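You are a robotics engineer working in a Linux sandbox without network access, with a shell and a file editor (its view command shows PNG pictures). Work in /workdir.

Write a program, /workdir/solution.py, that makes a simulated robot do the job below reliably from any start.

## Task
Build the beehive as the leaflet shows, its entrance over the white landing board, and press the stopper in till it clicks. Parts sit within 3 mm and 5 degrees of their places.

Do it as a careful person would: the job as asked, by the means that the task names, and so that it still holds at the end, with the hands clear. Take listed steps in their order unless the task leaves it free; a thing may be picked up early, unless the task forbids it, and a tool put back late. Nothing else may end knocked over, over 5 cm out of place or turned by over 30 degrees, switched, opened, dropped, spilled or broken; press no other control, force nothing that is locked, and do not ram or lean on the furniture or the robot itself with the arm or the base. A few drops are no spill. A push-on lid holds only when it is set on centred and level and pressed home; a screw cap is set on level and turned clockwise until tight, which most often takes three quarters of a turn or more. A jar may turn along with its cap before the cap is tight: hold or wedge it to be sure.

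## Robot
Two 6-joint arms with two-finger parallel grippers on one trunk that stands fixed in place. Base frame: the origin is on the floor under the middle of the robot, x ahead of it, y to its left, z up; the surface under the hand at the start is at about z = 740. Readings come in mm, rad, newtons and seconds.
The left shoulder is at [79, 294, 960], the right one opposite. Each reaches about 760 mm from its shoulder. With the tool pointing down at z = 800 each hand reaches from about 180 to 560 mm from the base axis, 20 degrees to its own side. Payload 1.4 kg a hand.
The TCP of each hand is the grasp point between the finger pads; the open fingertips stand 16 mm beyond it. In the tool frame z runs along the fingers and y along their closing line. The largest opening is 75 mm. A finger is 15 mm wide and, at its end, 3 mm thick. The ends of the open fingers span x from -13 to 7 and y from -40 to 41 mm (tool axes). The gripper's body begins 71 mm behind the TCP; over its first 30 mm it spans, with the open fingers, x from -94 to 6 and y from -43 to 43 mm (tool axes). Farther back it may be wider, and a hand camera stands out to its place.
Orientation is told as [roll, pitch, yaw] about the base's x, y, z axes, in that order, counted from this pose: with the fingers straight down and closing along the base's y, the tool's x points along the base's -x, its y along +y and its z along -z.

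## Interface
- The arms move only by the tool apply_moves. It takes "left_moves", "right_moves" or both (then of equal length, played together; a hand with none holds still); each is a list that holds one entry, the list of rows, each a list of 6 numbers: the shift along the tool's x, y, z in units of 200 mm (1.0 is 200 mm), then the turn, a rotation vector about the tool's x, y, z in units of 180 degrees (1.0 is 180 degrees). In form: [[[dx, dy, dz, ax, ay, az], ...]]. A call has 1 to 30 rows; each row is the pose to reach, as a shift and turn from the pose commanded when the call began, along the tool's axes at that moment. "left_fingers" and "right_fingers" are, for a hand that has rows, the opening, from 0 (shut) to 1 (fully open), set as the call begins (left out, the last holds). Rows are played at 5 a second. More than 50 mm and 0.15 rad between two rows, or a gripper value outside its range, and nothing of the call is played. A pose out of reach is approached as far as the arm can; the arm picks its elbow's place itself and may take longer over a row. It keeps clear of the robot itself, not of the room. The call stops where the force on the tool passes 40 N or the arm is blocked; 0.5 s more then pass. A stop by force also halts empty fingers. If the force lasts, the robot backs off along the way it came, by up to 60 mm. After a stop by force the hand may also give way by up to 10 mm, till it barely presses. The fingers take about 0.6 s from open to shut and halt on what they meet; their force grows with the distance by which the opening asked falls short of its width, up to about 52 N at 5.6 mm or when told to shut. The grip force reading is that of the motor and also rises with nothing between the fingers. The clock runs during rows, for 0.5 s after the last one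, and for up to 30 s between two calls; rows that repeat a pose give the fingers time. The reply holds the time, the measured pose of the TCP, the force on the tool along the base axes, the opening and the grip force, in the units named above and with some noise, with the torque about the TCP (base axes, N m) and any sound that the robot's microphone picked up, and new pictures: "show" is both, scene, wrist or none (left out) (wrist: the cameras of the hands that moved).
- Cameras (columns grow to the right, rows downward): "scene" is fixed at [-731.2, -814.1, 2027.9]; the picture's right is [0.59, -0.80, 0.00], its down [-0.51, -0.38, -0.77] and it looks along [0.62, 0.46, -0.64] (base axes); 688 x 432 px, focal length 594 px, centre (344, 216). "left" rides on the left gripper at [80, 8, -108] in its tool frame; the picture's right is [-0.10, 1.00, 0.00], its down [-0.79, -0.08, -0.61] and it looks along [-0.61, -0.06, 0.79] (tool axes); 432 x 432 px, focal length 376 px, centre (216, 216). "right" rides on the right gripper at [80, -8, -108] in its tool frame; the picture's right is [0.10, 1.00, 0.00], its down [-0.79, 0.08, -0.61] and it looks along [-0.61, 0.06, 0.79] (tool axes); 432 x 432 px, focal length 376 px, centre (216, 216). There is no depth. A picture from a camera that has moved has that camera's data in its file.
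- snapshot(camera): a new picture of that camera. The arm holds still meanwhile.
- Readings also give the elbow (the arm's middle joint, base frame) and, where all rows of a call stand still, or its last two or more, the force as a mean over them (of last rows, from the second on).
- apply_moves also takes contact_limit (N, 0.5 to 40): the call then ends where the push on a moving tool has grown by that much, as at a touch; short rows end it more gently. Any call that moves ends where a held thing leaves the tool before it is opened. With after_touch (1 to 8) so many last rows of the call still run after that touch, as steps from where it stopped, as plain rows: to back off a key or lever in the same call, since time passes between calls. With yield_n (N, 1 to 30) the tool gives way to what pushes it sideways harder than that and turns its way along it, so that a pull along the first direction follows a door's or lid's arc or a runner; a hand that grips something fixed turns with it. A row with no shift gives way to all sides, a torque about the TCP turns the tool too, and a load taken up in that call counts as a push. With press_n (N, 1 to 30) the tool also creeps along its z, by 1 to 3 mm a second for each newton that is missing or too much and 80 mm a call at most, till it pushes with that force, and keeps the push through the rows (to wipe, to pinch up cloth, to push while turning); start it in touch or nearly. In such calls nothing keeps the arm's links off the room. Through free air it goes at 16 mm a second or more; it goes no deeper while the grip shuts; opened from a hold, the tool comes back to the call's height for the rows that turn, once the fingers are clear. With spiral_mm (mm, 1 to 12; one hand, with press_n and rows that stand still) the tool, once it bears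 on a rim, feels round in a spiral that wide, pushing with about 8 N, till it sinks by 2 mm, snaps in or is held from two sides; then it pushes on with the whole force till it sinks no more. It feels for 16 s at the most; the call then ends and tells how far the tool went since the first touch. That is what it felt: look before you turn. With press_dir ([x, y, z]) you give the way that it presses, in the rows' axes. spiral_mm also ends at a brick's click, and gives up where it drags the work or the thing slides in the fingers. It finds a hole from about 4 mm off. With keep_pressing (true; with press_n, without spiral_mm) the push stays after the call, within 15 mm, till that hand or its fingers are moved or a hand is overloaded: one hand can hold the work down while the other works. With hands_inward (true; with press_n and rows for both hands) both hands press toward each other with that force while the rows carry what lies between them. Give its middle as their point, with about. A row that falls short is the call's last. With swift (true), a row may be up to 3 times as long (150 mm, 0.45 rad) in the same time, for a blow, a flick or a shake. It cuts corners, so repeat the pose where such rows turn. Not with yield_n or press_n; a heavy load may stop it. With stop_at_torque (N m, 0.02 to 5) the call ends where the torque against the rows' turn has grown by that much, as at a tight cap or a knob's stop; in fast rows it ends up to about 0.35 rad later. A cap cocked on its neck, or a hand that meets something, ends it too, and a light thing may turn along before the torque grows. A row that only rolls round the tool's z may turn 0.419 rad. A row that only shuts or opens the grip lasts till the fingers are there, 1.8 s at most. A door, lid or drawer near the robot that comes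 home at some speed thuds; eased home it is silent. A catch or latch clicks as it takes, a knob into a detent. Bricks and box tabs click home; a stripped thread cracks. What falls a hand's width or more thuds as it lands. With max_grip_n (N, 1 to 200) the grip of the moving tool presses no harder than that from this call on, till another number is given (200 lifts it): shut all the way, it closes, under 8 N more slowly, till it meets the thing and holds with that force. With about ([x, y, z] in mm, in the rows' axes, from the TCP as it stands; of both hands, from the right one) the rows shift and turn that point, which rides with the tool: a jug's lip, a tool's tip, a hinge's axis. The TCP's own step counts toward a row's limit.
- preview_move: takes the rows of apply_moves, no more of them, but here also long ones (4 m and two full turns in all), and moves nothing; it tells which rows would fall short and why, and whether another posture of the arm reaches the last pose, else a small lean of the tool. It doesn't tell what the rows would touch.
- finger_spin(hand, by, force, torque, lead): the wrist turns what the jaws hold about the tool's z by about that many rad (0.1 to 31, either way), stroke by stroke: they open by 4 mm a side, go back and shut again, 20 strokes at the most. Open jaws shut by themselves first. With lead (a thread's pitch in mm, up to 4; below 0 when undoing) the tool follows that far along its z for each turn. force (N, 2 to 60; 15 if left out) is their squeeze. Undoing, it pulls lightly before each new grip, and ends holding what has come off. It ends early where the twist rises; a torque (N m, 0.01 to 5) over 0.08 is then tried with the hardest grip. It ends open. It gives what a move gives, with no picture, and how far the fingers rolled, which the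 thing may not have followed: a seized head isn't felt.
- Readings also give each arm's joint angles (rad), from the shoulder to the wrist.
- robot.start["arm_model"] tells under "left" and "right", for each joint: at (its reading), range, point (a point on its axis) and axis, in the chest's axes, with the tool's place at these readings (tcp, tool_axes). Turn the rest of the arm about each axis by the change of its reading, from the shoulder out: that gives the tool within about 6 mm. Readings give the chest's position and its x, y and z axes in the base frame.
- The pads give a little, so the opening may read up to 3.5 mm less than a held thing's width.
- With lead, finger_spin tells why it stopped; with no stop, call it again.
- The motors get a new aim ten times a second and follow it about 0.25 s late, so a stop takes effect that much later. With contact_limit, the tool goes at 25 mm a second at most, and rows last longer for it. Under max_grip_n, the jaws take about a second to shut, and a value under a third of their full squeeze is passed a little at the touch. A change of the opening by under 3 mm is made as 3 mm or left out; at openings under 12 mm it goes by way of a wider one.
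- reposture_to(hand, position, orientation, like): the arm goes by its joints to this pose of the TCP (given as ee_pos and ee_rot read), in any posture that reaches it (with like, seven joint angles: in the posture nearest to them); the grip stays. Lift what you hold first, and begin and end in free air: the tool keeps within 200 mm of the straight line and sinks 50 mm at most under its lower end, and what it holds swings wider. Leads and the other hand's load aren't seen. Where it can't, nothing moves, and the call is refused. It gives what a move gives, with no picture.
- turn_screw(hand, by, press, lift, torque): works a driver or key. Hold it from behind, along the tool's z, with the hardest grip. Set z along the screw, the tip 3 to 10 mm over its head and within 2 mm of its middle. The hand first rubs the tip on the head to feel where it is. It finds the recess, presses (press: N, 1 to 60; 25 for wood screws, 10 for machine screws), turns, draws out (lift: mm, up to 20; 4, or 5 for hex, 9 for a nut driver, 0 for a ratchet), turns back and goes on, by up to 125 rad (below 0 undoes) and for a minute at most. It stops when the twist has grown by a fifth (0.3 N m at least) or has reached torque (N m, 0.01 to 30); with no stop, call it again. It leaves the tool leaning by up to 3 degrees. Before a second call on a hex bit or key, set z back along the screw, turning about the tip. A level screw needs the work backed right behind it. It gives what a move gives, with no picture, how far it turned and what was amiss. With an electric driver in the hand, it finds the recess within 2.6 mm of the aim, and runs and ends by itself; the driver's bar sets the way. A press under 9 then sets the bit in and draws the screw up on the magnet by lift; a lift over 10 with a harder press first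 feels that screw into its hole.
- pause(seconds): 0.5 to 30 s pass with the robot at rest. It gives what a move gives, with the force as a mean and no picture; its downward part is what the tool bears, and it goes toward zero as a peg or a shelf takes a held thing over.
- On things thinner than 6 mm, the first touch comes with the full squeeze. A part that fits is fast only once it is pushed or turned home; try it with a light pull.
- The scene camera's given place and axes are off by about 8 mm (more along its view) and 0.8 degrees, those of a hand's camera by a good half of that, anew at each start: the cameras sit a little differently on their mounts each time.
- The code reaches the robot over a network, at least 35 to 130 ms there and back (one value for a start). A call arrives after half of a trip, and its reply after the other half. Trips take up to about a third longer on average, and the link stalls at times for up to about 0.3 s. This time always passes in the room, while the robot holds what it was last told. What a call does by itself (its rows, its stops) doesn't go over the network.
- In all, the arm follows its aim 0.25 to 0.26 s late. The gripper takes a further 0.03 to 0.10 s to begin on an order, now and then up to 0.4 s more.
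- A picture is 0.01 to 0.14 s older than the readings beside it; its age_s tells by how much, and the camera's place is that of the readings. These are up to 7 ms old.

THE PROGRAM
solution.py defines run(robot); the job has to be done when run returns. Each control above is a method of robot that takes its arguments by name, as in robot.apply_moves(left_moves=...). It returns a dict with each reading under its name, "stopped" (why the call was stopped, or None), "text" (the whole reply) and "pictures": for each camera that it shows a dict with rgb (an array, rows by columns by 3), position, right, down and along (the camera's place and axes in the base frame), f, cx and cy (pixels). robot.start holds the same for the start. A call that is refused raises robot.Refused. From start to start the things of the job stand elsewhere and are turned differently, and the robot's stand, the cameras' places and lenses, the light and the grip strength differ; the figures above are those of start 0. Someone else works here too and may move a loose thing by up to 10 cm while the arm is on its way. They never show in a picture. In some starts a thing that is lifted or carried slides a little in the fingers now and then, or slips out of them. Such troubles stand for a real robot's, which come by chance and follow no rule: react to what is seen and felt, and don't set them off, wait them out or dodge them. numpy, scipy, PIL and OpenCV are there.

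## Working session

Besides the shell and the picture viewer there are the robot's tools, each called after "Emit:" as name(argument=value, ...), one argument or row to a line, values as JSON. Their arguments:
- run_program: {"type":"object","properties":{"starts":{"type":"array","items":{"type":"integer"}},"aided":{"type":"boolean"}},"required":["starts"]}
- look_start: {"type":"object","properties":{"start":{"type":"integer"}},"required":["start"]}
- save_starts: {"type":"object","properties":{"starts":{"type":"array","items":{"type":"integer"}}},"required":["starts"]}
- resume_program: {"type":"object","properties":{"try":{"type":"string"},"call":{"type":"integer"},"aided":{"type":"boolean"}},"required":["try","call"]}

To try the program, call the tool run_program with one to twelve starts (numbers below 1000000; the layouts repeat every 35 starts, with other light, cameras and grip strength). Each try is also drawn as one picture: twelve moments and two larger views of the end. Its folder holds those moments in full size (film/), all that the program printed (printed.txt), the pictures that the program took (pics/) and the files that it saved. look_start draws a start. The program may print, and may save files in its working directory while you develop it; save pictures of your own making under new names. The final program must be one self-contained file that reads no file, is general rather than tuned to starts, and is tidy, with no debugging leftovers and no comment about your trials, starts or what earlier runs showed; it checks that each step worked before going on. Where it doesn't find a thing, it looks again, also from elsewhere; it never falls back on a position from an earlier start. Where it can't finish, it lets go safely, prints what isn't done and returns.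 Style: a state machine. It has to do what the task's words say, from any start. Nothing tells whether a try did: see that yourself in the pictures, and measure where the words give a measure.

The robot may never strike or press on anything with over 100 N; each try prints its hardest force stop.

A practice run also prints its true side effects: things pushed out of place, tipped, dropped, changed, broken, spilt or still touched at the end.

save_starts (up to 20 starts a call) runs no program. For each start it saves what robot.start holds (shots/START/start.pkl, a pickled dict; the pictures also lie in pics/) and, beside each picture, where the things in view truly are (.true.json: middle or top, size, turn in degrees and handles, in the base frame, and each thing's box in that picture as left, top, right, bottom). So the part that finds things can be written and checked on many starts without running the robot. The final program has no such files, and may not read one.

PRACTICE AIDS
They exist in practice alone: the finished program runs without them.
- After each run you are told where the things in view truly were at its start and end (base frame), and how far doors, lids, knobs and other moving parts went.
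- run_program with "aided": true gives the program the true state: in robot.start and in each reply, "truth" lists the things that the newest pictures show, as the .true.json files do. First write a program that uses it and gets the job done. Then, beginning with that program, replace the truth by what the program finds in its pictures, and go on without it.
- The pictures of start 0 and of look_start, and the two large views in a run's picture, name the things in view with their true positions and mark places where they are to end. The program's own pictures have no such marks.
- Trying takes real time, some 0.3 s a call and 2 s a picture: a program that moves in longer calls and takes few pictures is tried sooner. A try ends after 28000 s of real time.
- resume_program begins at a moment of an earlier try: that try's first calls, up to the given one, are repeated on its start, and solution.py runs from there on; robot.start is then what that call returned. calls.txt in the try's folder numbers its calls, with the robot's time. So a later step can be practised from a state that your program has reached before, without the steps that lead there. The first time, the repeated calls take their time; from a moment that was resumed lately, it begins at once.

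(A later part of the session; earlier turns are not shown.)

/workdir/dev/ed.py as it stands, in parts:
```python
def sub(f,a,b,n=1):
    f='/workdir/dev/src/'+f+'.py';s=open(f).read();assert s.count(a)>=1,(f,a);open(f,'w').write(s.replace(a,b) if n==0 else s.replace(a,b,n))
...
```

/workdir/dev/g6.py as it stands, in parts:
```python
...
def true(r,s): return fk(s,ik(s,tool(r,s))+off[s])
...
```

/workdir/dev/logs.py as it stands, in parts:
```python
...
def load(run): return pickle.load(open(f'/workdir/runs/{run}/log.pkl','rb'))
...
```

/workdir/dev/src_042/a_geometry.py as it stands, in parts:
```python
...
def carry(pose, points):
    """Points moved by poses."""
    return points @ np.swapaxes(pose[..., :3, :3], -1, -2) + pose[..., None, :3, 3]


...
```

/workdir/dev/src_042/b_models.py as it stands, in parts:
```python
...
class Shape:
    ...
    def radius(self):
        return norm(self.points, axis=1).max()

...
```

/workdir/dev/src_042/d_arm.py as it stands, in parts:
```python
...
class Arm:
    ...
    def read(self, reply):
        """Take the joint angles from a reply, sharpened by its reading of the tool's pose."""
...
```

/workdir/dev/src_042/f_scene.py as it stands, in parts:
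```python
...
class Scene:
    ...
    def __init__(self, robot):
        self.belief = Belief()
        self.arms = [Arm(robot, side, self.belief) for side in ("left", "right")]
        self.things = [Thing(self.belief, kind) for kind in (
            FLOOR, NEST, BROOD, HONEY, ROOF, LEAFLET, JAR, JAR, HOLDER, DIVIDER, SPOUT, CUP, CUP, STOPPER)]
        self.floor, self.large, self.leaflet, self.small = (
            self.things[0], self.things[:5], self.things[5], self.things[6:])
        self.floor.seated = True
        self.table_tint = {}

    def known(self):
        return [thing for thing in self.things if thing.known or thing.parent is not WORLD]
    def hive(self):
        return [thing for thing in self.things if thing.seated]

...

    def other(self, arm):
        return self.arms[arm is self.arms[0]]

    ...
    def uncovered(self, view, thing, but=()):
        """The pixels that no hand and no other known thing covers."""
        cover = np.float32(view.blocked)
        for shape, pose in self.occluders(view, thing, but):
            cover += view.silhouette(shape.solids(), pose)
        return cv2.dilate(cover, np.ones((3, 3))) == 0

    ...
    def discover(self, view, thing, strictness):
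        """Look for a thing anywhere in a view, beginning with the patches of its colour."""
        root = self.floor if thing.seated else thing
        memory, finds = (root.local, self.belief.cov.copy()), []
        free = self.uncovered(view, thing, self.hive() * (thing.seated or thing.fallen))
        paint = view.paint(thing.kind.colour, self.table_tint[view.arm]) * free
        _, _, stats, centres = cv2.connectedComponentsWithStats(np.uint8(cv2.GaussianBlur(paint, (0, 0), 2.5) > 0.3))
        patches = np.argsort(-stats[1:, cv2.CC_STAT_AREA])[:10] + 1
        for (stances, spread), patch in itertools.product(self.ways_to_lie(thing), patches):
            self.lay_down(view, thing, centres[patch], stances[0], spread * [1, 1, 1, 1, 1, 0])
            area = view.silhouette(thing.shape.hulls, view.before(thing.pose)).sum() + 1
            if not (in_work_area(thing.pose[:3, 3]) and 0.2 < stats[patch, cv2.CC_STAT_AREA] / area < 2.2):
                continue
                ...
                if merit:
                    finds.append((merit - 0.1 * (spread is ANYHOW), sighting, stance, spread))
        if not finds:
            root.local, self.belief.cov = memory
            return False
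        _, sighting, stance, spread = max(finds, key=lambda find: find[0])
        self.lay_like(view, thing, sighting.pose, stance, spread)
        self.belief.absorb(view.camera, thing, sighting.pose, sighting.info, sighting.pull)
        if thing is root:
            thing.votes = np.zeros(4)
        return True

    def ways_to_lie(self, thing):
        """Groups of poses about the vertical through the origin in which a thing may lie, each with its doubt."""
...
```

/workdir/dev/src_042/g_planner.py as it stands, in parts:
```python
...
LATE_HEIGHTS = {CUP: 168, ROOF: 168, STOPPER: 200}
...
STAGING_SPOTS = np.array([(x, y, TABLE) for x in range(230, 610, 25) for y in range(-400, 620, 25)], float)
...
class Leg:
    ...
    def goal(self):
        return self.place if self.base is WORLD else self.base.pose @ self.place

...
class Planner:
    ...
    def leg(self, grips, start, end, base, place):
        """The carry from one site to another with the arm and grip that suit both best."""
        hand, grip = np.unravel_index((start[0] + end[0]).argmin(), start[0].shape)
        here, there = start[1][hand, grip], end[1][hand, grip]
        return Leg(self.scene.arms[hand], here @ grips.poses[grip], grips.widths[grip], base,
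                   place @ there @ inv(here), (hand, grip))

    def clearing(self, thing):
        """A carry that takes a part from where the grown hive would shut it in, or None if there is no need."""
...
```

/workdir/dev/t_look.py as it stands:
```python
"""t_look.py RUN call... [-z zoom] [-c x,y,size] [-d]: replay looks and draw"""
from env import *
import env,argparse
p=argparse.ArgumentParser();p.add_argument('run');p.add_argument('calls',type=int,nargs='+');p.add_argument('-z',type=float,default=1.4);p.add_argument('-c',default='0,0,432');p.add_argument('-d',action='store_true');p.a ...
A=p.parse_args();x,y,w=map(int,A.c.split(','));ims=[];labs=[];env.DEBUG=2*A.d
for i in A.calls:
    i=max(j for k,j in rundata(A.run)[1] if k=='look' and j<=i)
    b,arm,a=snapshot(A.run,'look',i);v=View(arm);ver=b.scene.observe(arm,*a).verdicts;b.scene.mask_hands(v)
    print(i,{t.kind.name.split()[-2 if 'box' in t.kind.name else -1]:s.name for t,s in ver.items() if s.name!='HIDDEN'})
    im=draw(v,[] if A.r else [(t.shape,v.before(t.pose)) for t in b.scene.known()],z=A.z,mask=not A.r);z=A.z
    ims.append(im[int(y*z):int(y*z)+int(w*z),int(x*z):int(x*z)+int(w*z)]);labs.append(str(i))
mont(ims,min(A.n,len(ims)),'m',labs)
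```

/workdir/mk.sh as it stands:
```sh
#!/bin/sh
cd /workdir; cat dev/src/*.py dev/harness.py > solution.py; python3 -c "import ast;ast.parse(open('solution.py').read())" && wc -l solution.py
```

```bash
cd /workdir/dev; python3 t_look.py 042_start24 69 -z 1.4 -r; cp ../pics/m.png /tmp/a.png; python3 t_look.py 042_start59 61 -z 1.4 -r; python3 - <<'E'
import cv2,numpy as np
a=cv2.imread('/tmp/a.png');b=cv2.imread('/workdir/pics/m.png');c=cv2.imread('/workdir/runs/042_start24/pics/000_scene.png')
h=a.shape[0]; c=cv2.resize(c,(int(c.shape[1]*h/c.shape[0]),h))
cv2.imwrite('/workdir/pics/m.png',np.hstack([a,b,c]))
E
grep -n "WORK_AREA" src/*.py | head -3
```

```text
69 {'spout': 'SEEN', 'cup': 'SEEN'}
61 {'spout': 'SEEN'}
src/a_geometry.py:23:WORK_AREA = np.array([[130.0, -600.0], [900.0, 820.0]])
src/a_geometry.py:86:    return np.all((points[..., :2] > WORK_AREA[0]) & (points[..., :2] < WORK_AREA[1]), axis=-1)
```

View /workdir/pics/m.png

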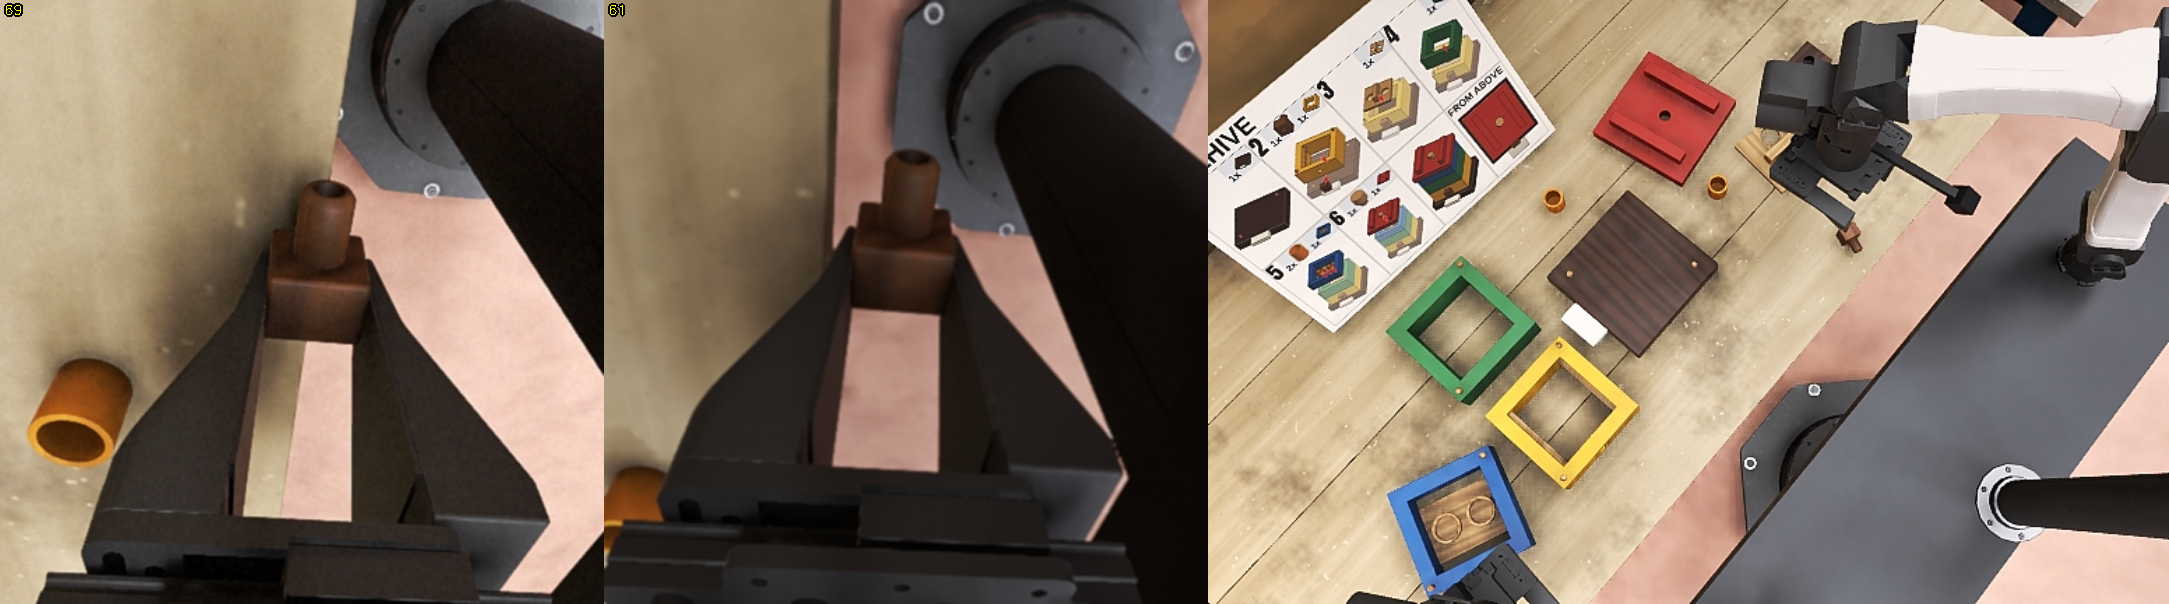

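```bash
cd /workdir/dev; python3 - <<'E'
import glob,json,numpy as np
for s in range(35):
    T={}
    for f in glob.glob(f'/workdir/shots/{s}/pics/*.true.json'):
        j=json.load(open(f));j=j if isinstance(j,list) else j['things']
        for t in j: T[(t['name'],tuple(t['centre']))]=t
    if not T: print(s,'none'); continue
    P=[]
    for t in T.values():
        if t['name'] in('leaflet',): continue
        a=np.radians(t['yaw']);R=np.array([[np.cos(a),-np.sin(a)],[np.sin(a),np.cos(a)]])
        P+=[t['centre'][:2]+R@(np.array(t['size'][:2])/2*k) for k in ((1,1),(1,-1),(-1,1),(-1,-1))]
    P=np.array(P);h=[t['centre'][:2] for t in T.values() if 'holder' in t['name']]
    print(s,len(T),'holder',h,'edge',h and h[0][0]-262,'box',P.min(0).round(),P.max(0).round())
E
grep -n "STAGING_SPOTS\|staging_poses" src/*.py
```

```text
0 14 holder [[370.0, -245.0]] edge 108.0 box [ 146. -830.] [582. 651.]
1 11 holder [[420.0, -245.0]] edge 158.0 box [ 191. -319.] [668. 664.]
2 11 holder [[470.0, -295.0]] edge 208.0 box [ 226. -332.] [767. 688.]
3 11 holder [[420.0, -345.0]] edge 158.0 box [ 216. -369.] [676. 553.]
4 12 holder [[370.0, -295.0]] edge 108.0 box [ 171. -453.] [578. 615.]
5 11 holder [[470.0, -295.0]] edge 208.0 box [ 254. -357.] [639. 593.]
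6 11 holder [[470.0, -295.0]] edge 208.0 box [ 226. -424.] [622. 667.]
7 12 holder [[370.0, -345.0]] edge 108.0 box [ 156. -421.] [553. 591.]
8 11 holder [[420.0, -245.0]] edge 158.0 box [ 222. -361.] [660. 629.]
9 11 holder [[470.0, -295.0]] edge 208.0 box [ 236. -408.] [658. 632.]
10 11 holder [[470.0, -345.0]] edge 208.0 box [ 315. -455.] [635. 540.]
11 12 holder [[370.0, -295.0]] edge 108.0 box [ 157. -420.] [649. 680.]
12 12 holder [[420.0, -245.0]] edge 158.0 box [ 194. -269.] [640. 671.]
13 11 holder [[420.0, -345.0]] edge 158.0 box [ 263. -483.] [618. 590.]
14 12 holder [[420.0, -295.0]] edge 158.0 box [ 219. -463.] [684. 622.]
15 12 holder [[420.0, -295.0]] edge 158.0 box [ 229. -421.] [664. 673.]
16 12 holder [[370.0, -295.0]] edge 108.0 box [ 155. -319.] [676. 670.]
17 12 holder [[370.0, -295.0]] edge 108.0 box [ 143. -435.] [615. 630.]
18 12 holder [[370.0, -295.0]] edge 108.0 box [ 158. -370.] [659. 636.]
19 11 holder [[370.0, -345.0]] edge 108.0 box [ 200. -369.] [635. 601.]
20 11 holder [[470.0, -295.0]] edge 208.0 box [ 254. -408.] [688. 635.]
21 11 holder [[470.0, -295.0]] edge 208.0 box [ 231. -392.] [808. 670.]
22 12 holder [[420.0, -245.0]] edge 158.0 box [ 261. -345.] [649. 698.]
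23 12 holder [[420.0, -345.0]] edge 158.0 box [ 235. -405.] [621. 584.]
24 11 holder [[520.0, -345.0]] edge 258.0 box [ 279. -369.] [710. 548.]
25 12 holder [[420.0, -345.0]] edge 158.0 box [ 213. -385.] [705. 656.]
26 11 holder [[470.0, -345.0]] edge 208.0 box [ 252. -554.] [720. 644.]
27 11 holder [[470.0, -295.0]] edge 208.0 box [ 262. -448.] [670. 632.]
28 11 holder [[420.0, -295.0]] edge 158.0 box [ 192. -319.] [645. 625.]
29 11 holder [[420.0, -295.0]] edge 158.0 box [ 222. -389.] [668. 663.]
30 11 holder [[420.0, -245.0]] edge 158.0 box [ 211. -390.] [599. 713.]
31 11 holder [[470.0, -345.0]] edge 208.0 box [ 281. -465.] [640. 618.]
32 11 holder [[420.0, -345.0]] edge 158.0 box [ 234. -404.] [637. 576.]
33 11 holder [[370.0, -345.0]] edge 108.0 box [ 161. -510.] [540. 584.]
34 11 holder [[470.0, -245.0]] edge 208.0 box [ 237. -332.] [668. 734.]
src/g_planner.py:17:STAGING_SPOTS = np.array([(x, y, TABLE) for x in range(230, 610, 25) for y in range(-400, 620, 25)], float)
src/g_planner.py:130:    def staging_poses(self, thing, stances, count):
src/g_planner.py:132:        room = np.min([shape.distance(carry(inv(pose), STAGING_SPOTS + (0, 0, 12)))
src/g_planner.py:134:        room -= 30 * (norm(STAGING_SPOTS - self.scene.floor.pose[:3, 3], axis=1) < 150 + thing.shape.radius())
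src/g_planner.py:135:        merit = np.where(room > 18, np.minimum(room, 60) - abs(STAGING_SPOTS[:, Y]) / 4, -np.inf)
src/g_planner.py:136:        merit[np.argmin(norm(STAGING_SPOTS - thing.pose[:3, 3], axis=1) - 3 * np.minimum(room, 20))] += 200
src/g_planner.py:140:            spots.append(STAGING_SPOTS[merit.argmax()])
src/g_planner.py:141:            merit[norm(STAGING_SPOTS - spots[-1], axis=1) < 60] = -np.inf
src/g_planner.py:161:            for place in self.staging_poses(thing, kind.rests + kind.leans if toppled else (0,), 4 if toppled else 11):
src/g_planner.py:192:                   for place in self.staging_poses(thing, (0,), 11)]
src/g_planner.py:220:        for place in self.staging_poses(part, part.kind.rests, 12):
```

```bash
cd /workdir/dev; python3 - <<'E'
from ed import *
sub('f_scene','free = self.uncovered(view, thing, self.hive() * (thing.seated or thing.fallen))','free = self.uncovered(view, thing, self.hive() if thing.seated or thing.fallen else ())')
sub('f_scene','''        self.table_tint = {}
''','''        self.table_tint = {}
        self.footprints = np.zeros((0, 3))
''')
sub('f_scene','''    def other(self, arm):''','''    def inland(self, places):
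        """How far places lie within the part of the table on which things were found standing."""
        return np.minimum(places - self.footprints.min(0), self.footprints.max(0) - places)[:, :2].min(1)

    def other(self, arm):''')
sub('f_scene','''        if thing is root:
            thing.votes = np.zeros(4)
''','''        if thing is root:
            thing.votes = np.zeros(4)
        if not thing.fallen:
            self.footprints = np.vstack([self.footprints, carry(thing.pose, thing.shape.points)])
''')
sub('g_planner','''        merit = np.where(room > 18,''','''        room = np.minimum(room, 18 + 2 * (self.scene.inland(STAGING_SPOTS) - 0.7 * thing.shape.radius()))
        merit = np.where(room > 18,''')
E
grep -n "\] \* (\|) \* (" src/*.py | head -20; sed -n 130,146p src/g_planner.py; cat t_plan.py; grep -n "def radius" -A4 src/b_models.py
```

```text
src/b_models.py:65:            toward = (eye - foot) * (1 - AXES[axis])
src/b_models.py:81:            start, flat = (eye - foot) * (1 - AXES[axis]), rays * (1 - AXES[axis])
src/b_models.py:93:            gaps.append(np.c_[norm((points - foot) * (1 - AXES[axis]), axis=1) - radius,
src/b_models.py:238:    balls = [(places[1] + np.linspace(0, 1, 6)[:, None] * (places[2] - places[1]), 48),
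src/d_arm.py:166:        rocking = np.outer(np.asarray(strengths) * (-1) ** np.arange(len(strengths)), SWAY) * self.friction(motors)
src/e_vision.py:137:        weight = np.clip((strength[rows, best] - 0.03) / 0.15, 0, 1) * (merit.max(1) > 0)
src/f_scene.py:236:        for best in peaks(view.rank(shape, pose, trials) * (1 - 0.01 * (sizes ** 2).sum(1)), sizes / 0.6):
src/f_scene.py:255:        DEBUG > 1 and print('   hangs', [(HANG_STEPS[k] * (1, 57.3), round(f.quality, 2), f.count) for k, (f, _) in zip(peaks(view.rank(thing.shape, view.before(thing.pose), trials), HANG_STEPS / (2, 0.15)), finds)])
src/g_planner.py:282:            lengths = norm(np.diff(corners, axis=0) * (450, 1, 1, 250, 250, 120), axis=1) + 1e-6
src/h_task.py:169:        arm.sway(np.vstack([path, [path[-1]] * (hold + 3)]), [1.7] * (len(path) + hold) + [1.3, 0.8, 0],
src/h_task.py:228:                aside = np.array([0.15, 0, 0, 0, 0, 0]) * (-1) ** attempt
src/h_task.py:262:            self.belief.restart(part, shift((last - first)[:3, 3] * (1, 1, 0)) @ part.pose, ON_TABLE)
    def staging_poses(self, thing, stances, count):
        """Poses on the table, well apart from one another, where a part could be put down."""
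        room = np.min([shape.distance(carry(inv(pose), STAGING_SPOTS + (0, 0, 12)))
                       for shape, pose in self.obstacles(thing)], axis=0) - thing.shape.radius()
        room -= 30 * (norm(STAGING_SPOTS - self.scene.floor.pose[:3, 3], axis=1) < 150 + thing.shape.radius())
        room = np.minimum(room, 18 + 2 * (self.scene.inland(STAGING_SPOTS) - 0.7 * thing.shape.radius()))
        merit = np.where(room > 18, np.minimum(room, 60) - abs(STAGING_SPOTS[:, Y]) / 4, -np.inf)
        merit[np.argmin(norm(STAGING_SPOTS - thing.pose[:3, 3], axis=1) - 3 * np.minimum(room, 20))] += 200
        merit[room.argmax()] = max(merit[room.argmax()], -200)
        spots = []
        while len(spots) < count and np.isfinite(merit.max()):
            spots.append(STAGING_SPOTS[merit.argmax()])
            merit[norm(STAGING_SPOTS - spots[-1], axis=1) < 60] = -np.inf
        yaws = np.arange(0, 2 * np.pi / max(thing.kind.turns, 1), rad(30))
        return [shift(spot) @ turn(Z, yaw) @ thing.kind.stance(stance) for spot in spots for stance in stances
                for yaw in (yaws if thing.kind.turns or stance else yaws[:1])]

from env import *
import env,time,io,contextlib
env.DEBUG=1
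class R: pass
L=load('011_start1');r=R();r.start=L[0][2]
for s in map(int,sys.argv[1:]):
    sc=Scene(r);pl=Planner(sc);truth={}
    for f in glob.glob(f'/workdir/shots/{s}/pics/*.true.json'):
        j=json.load(open(f));j=j if isinstance(j,list) else j['things']
        for t in j:
            l=truth.setdefault(t['name'],[])
            if not any(norm(np.subtract(t['centre'],u['centre']))<3 for u in l): l.append(t)
    for th in sc.things:
        l=truth.get({'honey jar':'sealed honey jar'}.get(th.kind.name,th.kind.name))
        if not l: continue
        t=l.pop();th.known=True
        if th is sc.leaflet: th.local=shift(np.r_[t['centre'][:2],740])@turn(Z,rad(t['yaw']))@shift([0,-88,0])@turn(X,-LEAFLET_LEAN)
        else: th.local=shift(np.r_[t['centre'][:2],740])@turn(Z,rad(t['yaw']))@shift([0,{'hive floor':15}.get(t['name'],0),0])
    seated=[sc.floor];out=[];t0=time.process_time()
    for kind,base,place in ASSEMBLY:
        base=next(t for t in seated if t.kind is base);ps=[t for t in sc.things if t.kind is kind and t.known and t not in seated]
        if not ps: continue
        p=ps[0];txt=kind.name.split()[-1 if 'box' not in kind.name else 0][:3]+':'
        for leg_i in range(4):
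            f=io.StringIO()
            with contextlib.redirect_stdout(f): leg=pl.first_leg(p,base,shift(place),[])
            if leg is None:
                t1=time.process_time();leg=pl.awkward_leg(p,[]);txt+='AWK'
                if leg is None: txt+='FAIL';break
                j=leg.arm.solve(p.pose@leg.grip);print('   joints',j,'margin %.2f'%leg.arm.margin(j),'%.1fs'%(time.process_time()-t1))
                leg.arm.load=p;w=p.local;p.parent=leg.arm;p.local=inv(inv(leg.swing)@leg.grip);leg.arm.pose=w@leg.grip
                l2=pl.parking(leg,[]);leg.arm.load=None;p.parent=None;p.local=l2.place;txt+='>%d,%d '%tuple(p.local[:2,3]);continue
            cost=float(f.getvalue().split()[2]);ch=leg.choice
            txt+='%s%s%.0f'%(leg.arm.side[0].upper(),'*'*int(leg.width>30),np.degrees(TILTS[ch[1]%len(TILTS)]))+('(%.0f)'%cost if leg_i==0 and cost-3*(2-bool(leg.base))>3 else '');p.local=leg.goal()
            if leg.base: break
        p.local=base.pose@shift(place);seated.append(p);out.append(txt)
    print(s,' '.join(out),'%.0fs'%(time.process_time()-t0))
55:    def radius(self):
56-        return norm(self.points, axis=1).max()
57-
58-    def solids(self):
59-        return self.hulls + self.trim
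```

```bash
cd /workdir/dev; python3 - <<'E'
s=open('t_plan.py').read()
s=s.replace("    seated=[sc.floor]","    sc.footprints=np.vstack([carry(t.pose,t.shape.points) for t in sc.things if t.known and t is not sc.leaflet]); pre=[]\n    for th in [t for t in sc.things if t.kind in LATE_HEIGHTS and t.known][::-1]:\n        lg=pl.clearing(th)\n        if lg: th.local=lg.place; pre.append('clear %s>%d,%d'%(th.kind.name[-3:],*lg.place[:2,3]))\n    seated=[sc.floor]")
a=s.index("                t1=time.process_time();leg=pl.awk");b=s.index("            cost=float")
s=s[:a]+"                txt+='TOW';break\n"+s[b:]
s=s.replace("p.local=leg.goal()\n","p.local=leg.goal();txt+='' if leg.base else '>%d,%d '%tuple(p.local[:2,3])\n").replace("print(s,' '.join(out)","print(s,'edge %d'%sc.footprints[:,0].min(),' '.join(pre+out)")
open('t_plan.py','w').write(s)
E
(python3 t_plan.py $(seq 0 17) > /tmp/p1.txt 2>&1 &); python3 t_plan.py $(seq 18 34) > /tmp/p2.txt 2>&1; sleep 15; cat /tmp/p1.txt /tmp/p2.txt | cut -c1-200
```

```text
0 edge 146 yel:L0 spo:R7>255,51 L0 div:L-8 gre:L0 blu:L7 cup:R35 cup:R42(6) roo:L7 sto:L28 8s
1 edge 191 yel:L0 spo:R42(10)>255,326 L18 div:L0 gre:L0 blu:L0 cup:R42(6) cup:R35 roo:L18 sto:L35 7s
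2 edge 226 yel:L0 spo:R18 div:R*48(12) gre:L0 blu:L35 cup:R22 cup:R22 roo:R28(6) sto:L7 4s
3 edge 222 yel:L7 spo:R28>581,-325 R22 div:L7 gre:L7 blu:L7 cup:R28 cup:L14 roo:R28 sto:R28 7s
4 edge 171 yel:L0 spo:R0>255,-351 R18 div:L7 gre:L0 blu:L0 cup:R22 cup:R18 roo:L14 sto:R22 7s
5 edge 254 yel:L7 spo:R22 div:L14 gre:L0 blu:L7 cup:L28 cup:L14 roo:L35(6) sto:R42(6) 2s
6 edge 226 yel:L7 spo:R0>255,-1 L22 div:L7 gre:L7 blu:L7 cup:R35 cup:R28 roo:L35(7) sto:R35 7s
7 edge 156 yel:L0 spo:R18 div:R7 gre:L0 blu:L7 cup:R18 cup:L7 roo:R22 sto:R22 3s
8 edge 223 yel:L0 spo:R0>355,-175 L22 div:L0 gre:L0 blu:L0 cup:R28 cup:R22 roo:L18 sto:R42(6) 6s
9 edge 242 yel:L7 spo:L42(7) div:L0 gre:L0 blu:L7 cup:R42(6) cup:R35 roo:L42(7) sto:L22 3s
10 edge 315 yel:L0 spo:R18 div:R18 gre:L7 blu:L7 cup:R28 cup:R22 roo:R28 sto:R28 2s
11 edge 157 yel:L0 spo:R-8>280,-201 L18 div:L-8 gre:L0 blu:L0 cup:R28 cup:R22 roo:L22 sto:R35 7s
12 edge 194 yel:L7 spo:L22 div:L-8 gre:L0 blu:L18 cup:L18 cup:R28>330,175 L14 roo:R48(9) sto:L22 7s
13 edge 262 yel:L0 spo:R22 div:R18 gre:L0 blu:L14 cup:R18 cup:R28 roo:R28 sto:R28 2s
14 edge 219 yel:L0>330,525 L0 spo:R28(6) div:L7 gre:L0 blu:L18 cup:R35(6) cup:R42(6) roo:L35(8) sto:L42(6) 4s
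15 edge 229 yel:L0 spo:R22 div:L0 gre:L0 blu:L0 cup:R35 cup:R28 roo:L28(6) sto:R35 2s
16 edge 154 yel:L0 spo:L0>305,-50 L18 div:L22 gre:L0 blu:L0 cup:R28 cup:L-16 roo:L18 sto:R35 8s
17 edge 143 yel:L0 spo:R18>255,-1 L18 div:L-8 gre:L0 blu:L14 cup:R35 cup:R22 roo:L14 sto:L14 8s
18 edge 158 yel:L7 spo:R0>255,-101 L22 div:L0 gre:L7 blu:L7 cup:L18 cup:R35(6) roo:R0(9)>305,-100 L14 sto:L28 9s
19 edge 206 yel:L0 spo:L0 div:R7 gre:L0 blu:L0 cup:L-8 cup:R22 roo:R18 2s
20 edge 256 yel:L0 spo:R0>455,-125 L22 div:R14 gre:L0 blu:L0 cup:R22 cup:R28 roo:R35(7) sto:R22 7s
21 edge 235 yel:L-8 spo:R22 div:L14 gre:L7 blu:L14 cup:TOW cup:L18 roo:L42(8) sto:R42(6) 3s
22 edge 260 yel:L0 spo:L0>405,500 L18 div:L14 gre:L0 blu:L14 cup:R42(6) cup:R35 roo:L22 sto:R42(6) 7s
23 edge 238 yel:L0 spo:R18 div:R7 gre:L7 blu:L0 cup:L14 cup:R14 roo:R22 sto:R22 3s
24 edge 283 clear cup>330,0 yel:L7 spo:R0>354,-100 L0 div:R42(8) gre:L14 blu:L14 cup:L22 cup:L28 roo:R42(8) sto:R42(7) 8s
25 edge 213 yel:L0 spo:R*42(19)>330,-125 L18 div:R14 gre:L0 blu:L7 cup:R22 cup:R22 roo:R22 sto:R22 7s
26 edge 251 yel:L0 spo:R48(11)>304,249 L0 div:R7 gre:L0 blu:L28 cup:R18 cup:R14 roo:TOW sto:R22 6s
27 edge 262 yel:L0 spo:R0>305,-126 L22 div:L42(7) gre:L0 blu:L0 cup:R35(6) cup:L14 roo:L42(7) sto:R35(6) 8s
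28 edge 192 yel:L0 spo:R-16>230,-226 L22 div:R7 gre:L0 blu:L0 cup:R22 roo:R18 sto:L7 6s
29 edge 221 yel:L-8 spo:R*35(11)>605,-249 R22 div:L7 gre:L7 blu:L7 cup:R42(6) roo:L35(7) sto:R42(6) 6s
30 edge 210 yel:L0 spo:R0>255,-176 L22 div:L0 gre:L7 blu:L0 cup:L14 cup:L35 roo:L18 sto:L35 8s
31 edge 281 yel:L0 spo:R0>330,-76 L22 div:R28(6) gre:L0 blu:L7 cup:R35 cup:R28 roo:R35(7) sto:R35 7s
32 edge 233 yel:L0 spo:L-8>356,275 L22 div:R7 gre:L0 blu:L7 cup:R14 cup:R22 roo:R18 sto:L14 7s
33 edge 161 yel:L0 spo:R18 div:L0 gre:L0 blu:L0 cup:L-8 cup:R14 roo:R22 sto:R22 3s
34 edge 236 yel:L0 spo:R0>280,-73 L0 div:L22 gre:L0 blu:L7 cup:R35 cup:L7 roo:L35(6) sto:R42(6) 7s
```

```bash
cd /workdir; echo "spout divider cup stopper movegreen" > dev/inject.txt; ./mk.sh
```

```text
2388 solution.py
```

Emit:
run_program(
  starts=[24,45,66,65],
  aided=true,
)

```text
start 24: the program ran to its end; ended at 550 s after 231 calls; force stops 0; side effects: none; picture: runs/043_start24/film.png
truly, at the start (base frame, mm): hive floor middle [501.0, 82.0, 759.0], turned -180.0 degrees; yellow nest box middle [440.0, 270.0, 770.0], turned -90.0 degrees; entrance spout middle [302.0, -170.0, 753.0], turned 69.0 degrees; brood divider middle [465.0, -216.0, 752.0], turned 174.0 degrees; green brood box middle [616.0, 277.0, 770.0], turned 89.0 degrees; blue honey box middle [447.0, 456.0, 763.0], turned -113.0 degrees; feeder cup middle [495.0, -106.0, 753.0], turned -172.0 degrees; feeder cup middle [656.0, 62.0, 753.0], turned -73.0 degrees; red hive roof middle [623.0, -138.0, 758.0], turned -81.0 degrees; vent stopper middle [367.0, -319.0, 753.0], turned -32.0 degrees; stopper holder middle [520.0, -345.0, 748.0], turned -90.0 degrees
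truly, at the end (base frame, mm): hive floor middle [501.0, 82.0, 759.0], turned -180.0 degrees; yellow nest box middle [501.0, 67.0, 798.0], turned -180.0 degrees; entrance spout middle [500.0, 138.0, 791.0], turned -180.0 degrees; brood divider middle [501.0, 67.0, 822.0], turned -180.0 degrees; green brood box middle [500.0, 67.0, 848.0], turned 0.0 degrees; blue honey box middle [500.0, 67.0, 891.0], turned -180.0 degrees; feeder cup middle [523.0, 67.0, 887.0], turned -160.0 degrees; red hive roof middle [623.0, -138.0, 758.0], turned -81.0 degrees; vent stopper middle [367.0, -319.0, 753.0], turned -32.0 degrees; stopper holder middle [520.0, -345.0, 748.0], turned -90.0 degrees
Not done: the vent stopper is not in its place.
real 1754 cpu 79 sim 550.4 calls 232 pics 118

start 45: the program ran to its end; ended at 948 s after 398 calls; force stops 0; side effects: none; picture: runs/043_start45/film.png
truly, at the start (base frame, mm): hive floor middle [430.0, 39.0, 759.0], turned -86.0 degrees; yellow nest box middle [393.0, 263.0, 770.0], turned 85.0 degrees; entrance spout middle [535.0, -432.0, 753.0], turned 149.0 degrees; brood divider middle [377.0, -189.0, 752.0], turned -108.0 degrees; green brood box middle [559.0, 273.0, 770.0], turned -90.0 degrees; blue honey box middle [437.0, 462.0, 763.0], turned 97.0 degrees; feeder cup middle [620.0, -321.0, 753.0], turned -174.0 degrees; feeder cup middle [370.0, -328.0, 753.0], turned -11.0 degrees; red hive roof middle [541.0, -188.0, 758.0], turned -88.0 degrees; vent stopper middle [545.0, -362.0, 753.0], turned 155.0 degrees; stopper holder middle [470.0, -345.0, 748.0], turned -90.0 degrees
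truly, at the end (base frame, mm): hive floor middle [430.0, 39.0, 759.0], turned -86.0 degrees; yellow nest box middle [445.0, 40.0, 798.0], turned -86.0 degrees; entrance spout middle [373.0, 35.0, 791.0], turned -87.0 degrees; green brood box middle [445.0, 40.0, 848.0], turned -86.0 degrees; red hive roof middle [444.0, 40.0, 922.0], turned -86.0 degrees; vent stopper middle [444.0, 40.0, 924.0], turned -33.0 degrees; stopper holder middle [470.0, -345.0, 748.0], turned -90.0 degrees
FINISH #396 t=944 
real 3227 cpu 121 sim 948.4 calls 399 pics 182

start 66: the program ran to its end; ended at 801 s after 337 calls; force stops 0; side effects: none; picture: runs/043_start66/film.png
truly, at the start (base frame, mm): hive floor middle [453.0, 71.0, 759.0], turned -96.0 degrees; yellow nest box middle [360.0, 308.0, 770.0], turned -98.0 degrees; entrance spout middle [379.0, -388.0, 753.0], turned 100.0 degrees; brood divider middle [353.0, -242.0, 752.0], turned -27.0 degrees; green brood box middle [569.0, 297.0, 770.0], turned -89.0 degrees; blue honey box middle [499.0, 523.0, 763.0], turned 119.0 degrees; feeder cup middle [487.0, -445.0, 753.0], turned -129.0 degrees; feeder cup middle [541.0, -304.0, 753.0], turned 25.0 degrees; red hive roof middle [533.0, -137.0, 758.0], turned -101.0 degrees; vent stopper middle [580.0, -403.0, 753.0], turned 28.0 degrees; stopper holder middle [470.0, -345.0, 748.0], turned -90.0 degrees
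truly, at the end (base frame, mm): hive floor middle [454.0, 71.0, 759.0], turned -96.0 degrees; yellow nest box middle [468.0, 69.0, 798.0], turned -96.0 degrees; entrance spout middle [396.0, 77.0, 791.0], turned -96.0 degrees; green brood box middle [468.0, 69.0, 848.0], turned -96.0 degrees; blue honey box middle [467.0, 69.0, 891.0], turned 84.0 degrees; red hive roof middle [467.0, 69.0, 922.0], turned -96.0 degrees; vent stopper middle [467.0, 69.0, 924.0], turned 73.0 degrees; stopper holder middle [470.0, -345.0, 748.0], turned -90.0 degrees
FINISH #335 t=797 
real 2706 cpu 108 sim 801.0 calls 338 pics 165

start 65: the program ran to its end; ended at 1349 s after 486 calls; force stops 0; side effects: none; picture: runs/043_start65/film.png
truly, at the start (base frame, mm): hive floor middle [442.0, 160.0, 759.0], turned -99.0 degrees; yellow nest box middle [331.0, 413.0, 770.0], turned 92.0 degrees; entrance spout middle [376.0, -370.0, 753.0], turned -2.0 degrees; brood divider middle [270.0, -45.0, 752.0], turned -76.0 degrees; green brood box middle [528.0, 363.0, 770.0], turned -89.0 degrees; blue honey box middle [365.0, 622.0, 763.0], turned 22.0 degrees; feeder cup middle [451.0, -171.0, 753.0], turned 123.0 degrees; feeder cup middle [369.0, -35.0, 753.0], turned -97.0 degrees; red hive roof middle [505.0, -35.0, 758.0], turned -90.0 degrees; vent stopper middle [309.0, -257.0, 753.0], turned 118.0 degrees; stopper holder middle [420.0, -245.0, 748.0], turned -90.0 degrees
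truly, at the end (base frame, mm): hive floor middle [443.0, 160.0, 759.0], turned -98.0 degrees; yellow nest box middle [458.0, 157.0, 798.0], turned -98.0 degrees; entrance spout middle [385.0, 167.0, 791.0], turned -92.0 degrees; brood divider middle [459.0, 156.0, 822.0], turned -98.0 degrees; green brood box middle [427.0, 255.0, 811.0], turned -74.0 degrees; blue honey box middle [365.0, 622.0, 763.0], turned 22.0 degrees; feeder cup middle [451.0, -171.0, 753.0], turned 123.0 degrees; feeder cup middle [369.0, -35.0, 753.0], turned -97.0 degrees; red hive roof middle [505.0, -35.0, 758.0], turned -90.0 degrees; vent stopper middle [309.0, -257.0, 753.0], turned 118.0 degrees; stopper holder middle [420.0, -245.0, 748.0], turned -90.0 degrees
Not done: the vent stopper is not in its place.
real 4864 cpu 309 sim 1349.1 calls 487 pics 268
```

```bash
cd /workdir; for s in 24 45 66 65; do echo "== $s"; grep -E "NOTE|ELSEWHERE|PARK|FIND|LOST|INJECT|SQUARE|Not done|in its place|TOW" runs/043_start$s/out.txt | cut -c1-140 | head -60; done
```

```text
== 24
INJECT drop cup [612.4  50.3 801.9]
LOST #28 t=72 
133 s: the yellow nest box is in its place.
INJECT drop spout [ 305.5 -158.3  776.2]
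LOST #67 t=163 
245 s: the entrance spout is in its place.
   NOTE call 113 heard: thud
INJECT drop divider [ 481.4 -182.8  855.1]
LOST #114 t=271 
FIND #116 t=274 
352 s: the brood divider is in its place.
INJECT move green [ 49.4 -36.5   0. ]
PARK #159 t=382 
FIND #166 t=399 
449 s: the green brood box is in its place.
493 s: the blue honey box is in its place.
526 s: the feeder cup is in its place.
FIND #221 t=526 
TOW #225 t=536 
FIND #225 t=536 
TOW #226 t=539 
FIND #226 t=539 
TOW #227 t=542 
FIND #227 t=542 
TOW #228 t=544 
FIND #228 t=544 
TOW #229 t=545 
FIND #229 t=545 
Not done: the feeder cup is not in its place.
Not done: the red hive roof is not in its place.
Not done: the vent stopper is not in its place.
== 45
87 s: the yellow nest box is in its place.
INJECT drop spout [ 536.  -436.   778.2]
LOST #47 t=113 
175 s: the entrance spout is in its place.
INJECT drop divider [ 377.4 -190.6  775.7]
LOST #84 t=192 
   ELSEWHERE call 88 brood divider [312.0, -131.0, 752.0] -107.0 0 was [[380.0, -188.0, 752.0]]
FIND #89 t=210 
PARK #125 t=321 
PARK #167 t=418 
488 s: the brood divider is in its place.
INJECT move green [-89.9 -22.6   0. ]
PARK #207 t=509 
FIND #214 t=527 
565 s: the green brood box is in its place.
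609 s: the blue honey box is in its place.
INJECT drop cup [ 368.7 -331.7  816.1]
LOST #260 t=632 
670 s: the feeder cup is in its place.
FIND #277 t=670 
706 s: the feeder cup is in its place.
744 s: the red hive roof is in its place.
INJECT drop stopper [ 544.5 -368.6  803.3]
LOST #319 t=763 
TOW #321 t=766 
FIND #321 t=766 
   ELSEWHERE call 335 vent stopper [342.0, -153.0, 752.0] -59.0 60 was [[356.0, -147.0, 758.0]]
   NOTE call 378 stopped in row 7 (left hand): the arm was blocked (hand on something outside); 
   NOTE call 393 heard: snap
944 s: the vent stopper is in its place.
== 66
88 s: the yellow nest box is in its place.
INJECT drop spout [ 383.6 -389.6  774.8]
LOST #49 t=116 
195 s: the entrance spout is in its place.
   NOTE call 93 heard: thud
INJECT drop divider [ 355.9 -242.6  842.9]
LOST #94 t=218 
FIND #96 t=221 
283 s: the brood divider is in its place.
INJECT move green [-82.6  31.3   0. ]
PARK #130 t=306 
FIND #137 t=321 
362 s: the green brood box is in its place.
401 s: the blue honey box is in its place.
   NOTE call 182 heard: thud
INJECT drop cup [ 489.3 -446.7  899.9]
LOST #183 t=425 
   ELSEWHERE call 187 feeder cup [569.0, -357.0, 753.0] 34.0 0 was [[517.0, -444.0, 754.0]]
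469 s: the feeder cup is in its place.
FIND #203 t=469 
560 s: the feeder cup is in its place.
610 s: the red hive roof is in its place.
INJECT drop stopper [ 584.  -403.7  791.8]
LOST #269 t=632 
FIND #271 t=636 
   NOTE call 332 heard: snap
797 s: the vent stopper is in its place.
== 65
96 s: the yellow nest box is in its place.
INJECT drop spout [ 380.5 -373.6  778.2]
LOST #49 t=125 
   ELSEWHERE call 69 entrance spout [272.0, -198.0, 753.0] -180.0 0 was [[279.0, -173.0, 753.0]]
   ELSEWHERE call 70 entrance spout [261.0, -241.0, 753.0] -180.0 0 was [[272.0, -198.0, 753.0]]
238 s: the entrance spout is in its place.
   NOTE call 103 heard: thud
INJECT drop divider [294.2 -30.9 854. ]
LOST #104 t=257 
310 s: the brood divider is in its place.
INJECT move green [-2.5 70.9  0. ]
PARK #132 t=324 
PARK #185 t=462 
   ELSEWHERE call 193 green brood box [590.0, 521.0, 770.0] -89.0 0 was [[603.0, 524.0, 770.0]]
PARK #237 t=592 
PARK #290 t=721 
PARK #338 t=840 
   ELSEWHERE call 393 green brood box [452.0, 247.0, 843.0] -93.0 21 was [[451.0, 236.0, 850.0]]
   ELSEWHERE call 394 green brood box [427.0, 255.0, 811.0] -74.0 46 was [[452.0, 247.0, 843.0]]
LOST #398 t=996 
FIND #400 t=1000 
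FIND #406 t=1152 
FIND #423 t=1210 
FIND #446 t=1265 
FIND #465 t=1305 
FIND #484 t=1346 
Not done: the green brood box is not in its place.
Not done: the blue honey box is not in its place.
Not done: the feeder cup is not in its place.
Not done: the feeder cup is not in its place.
Not done: the red hive roof is not in its place.
Not done: the vent stopper is not in its place.
```

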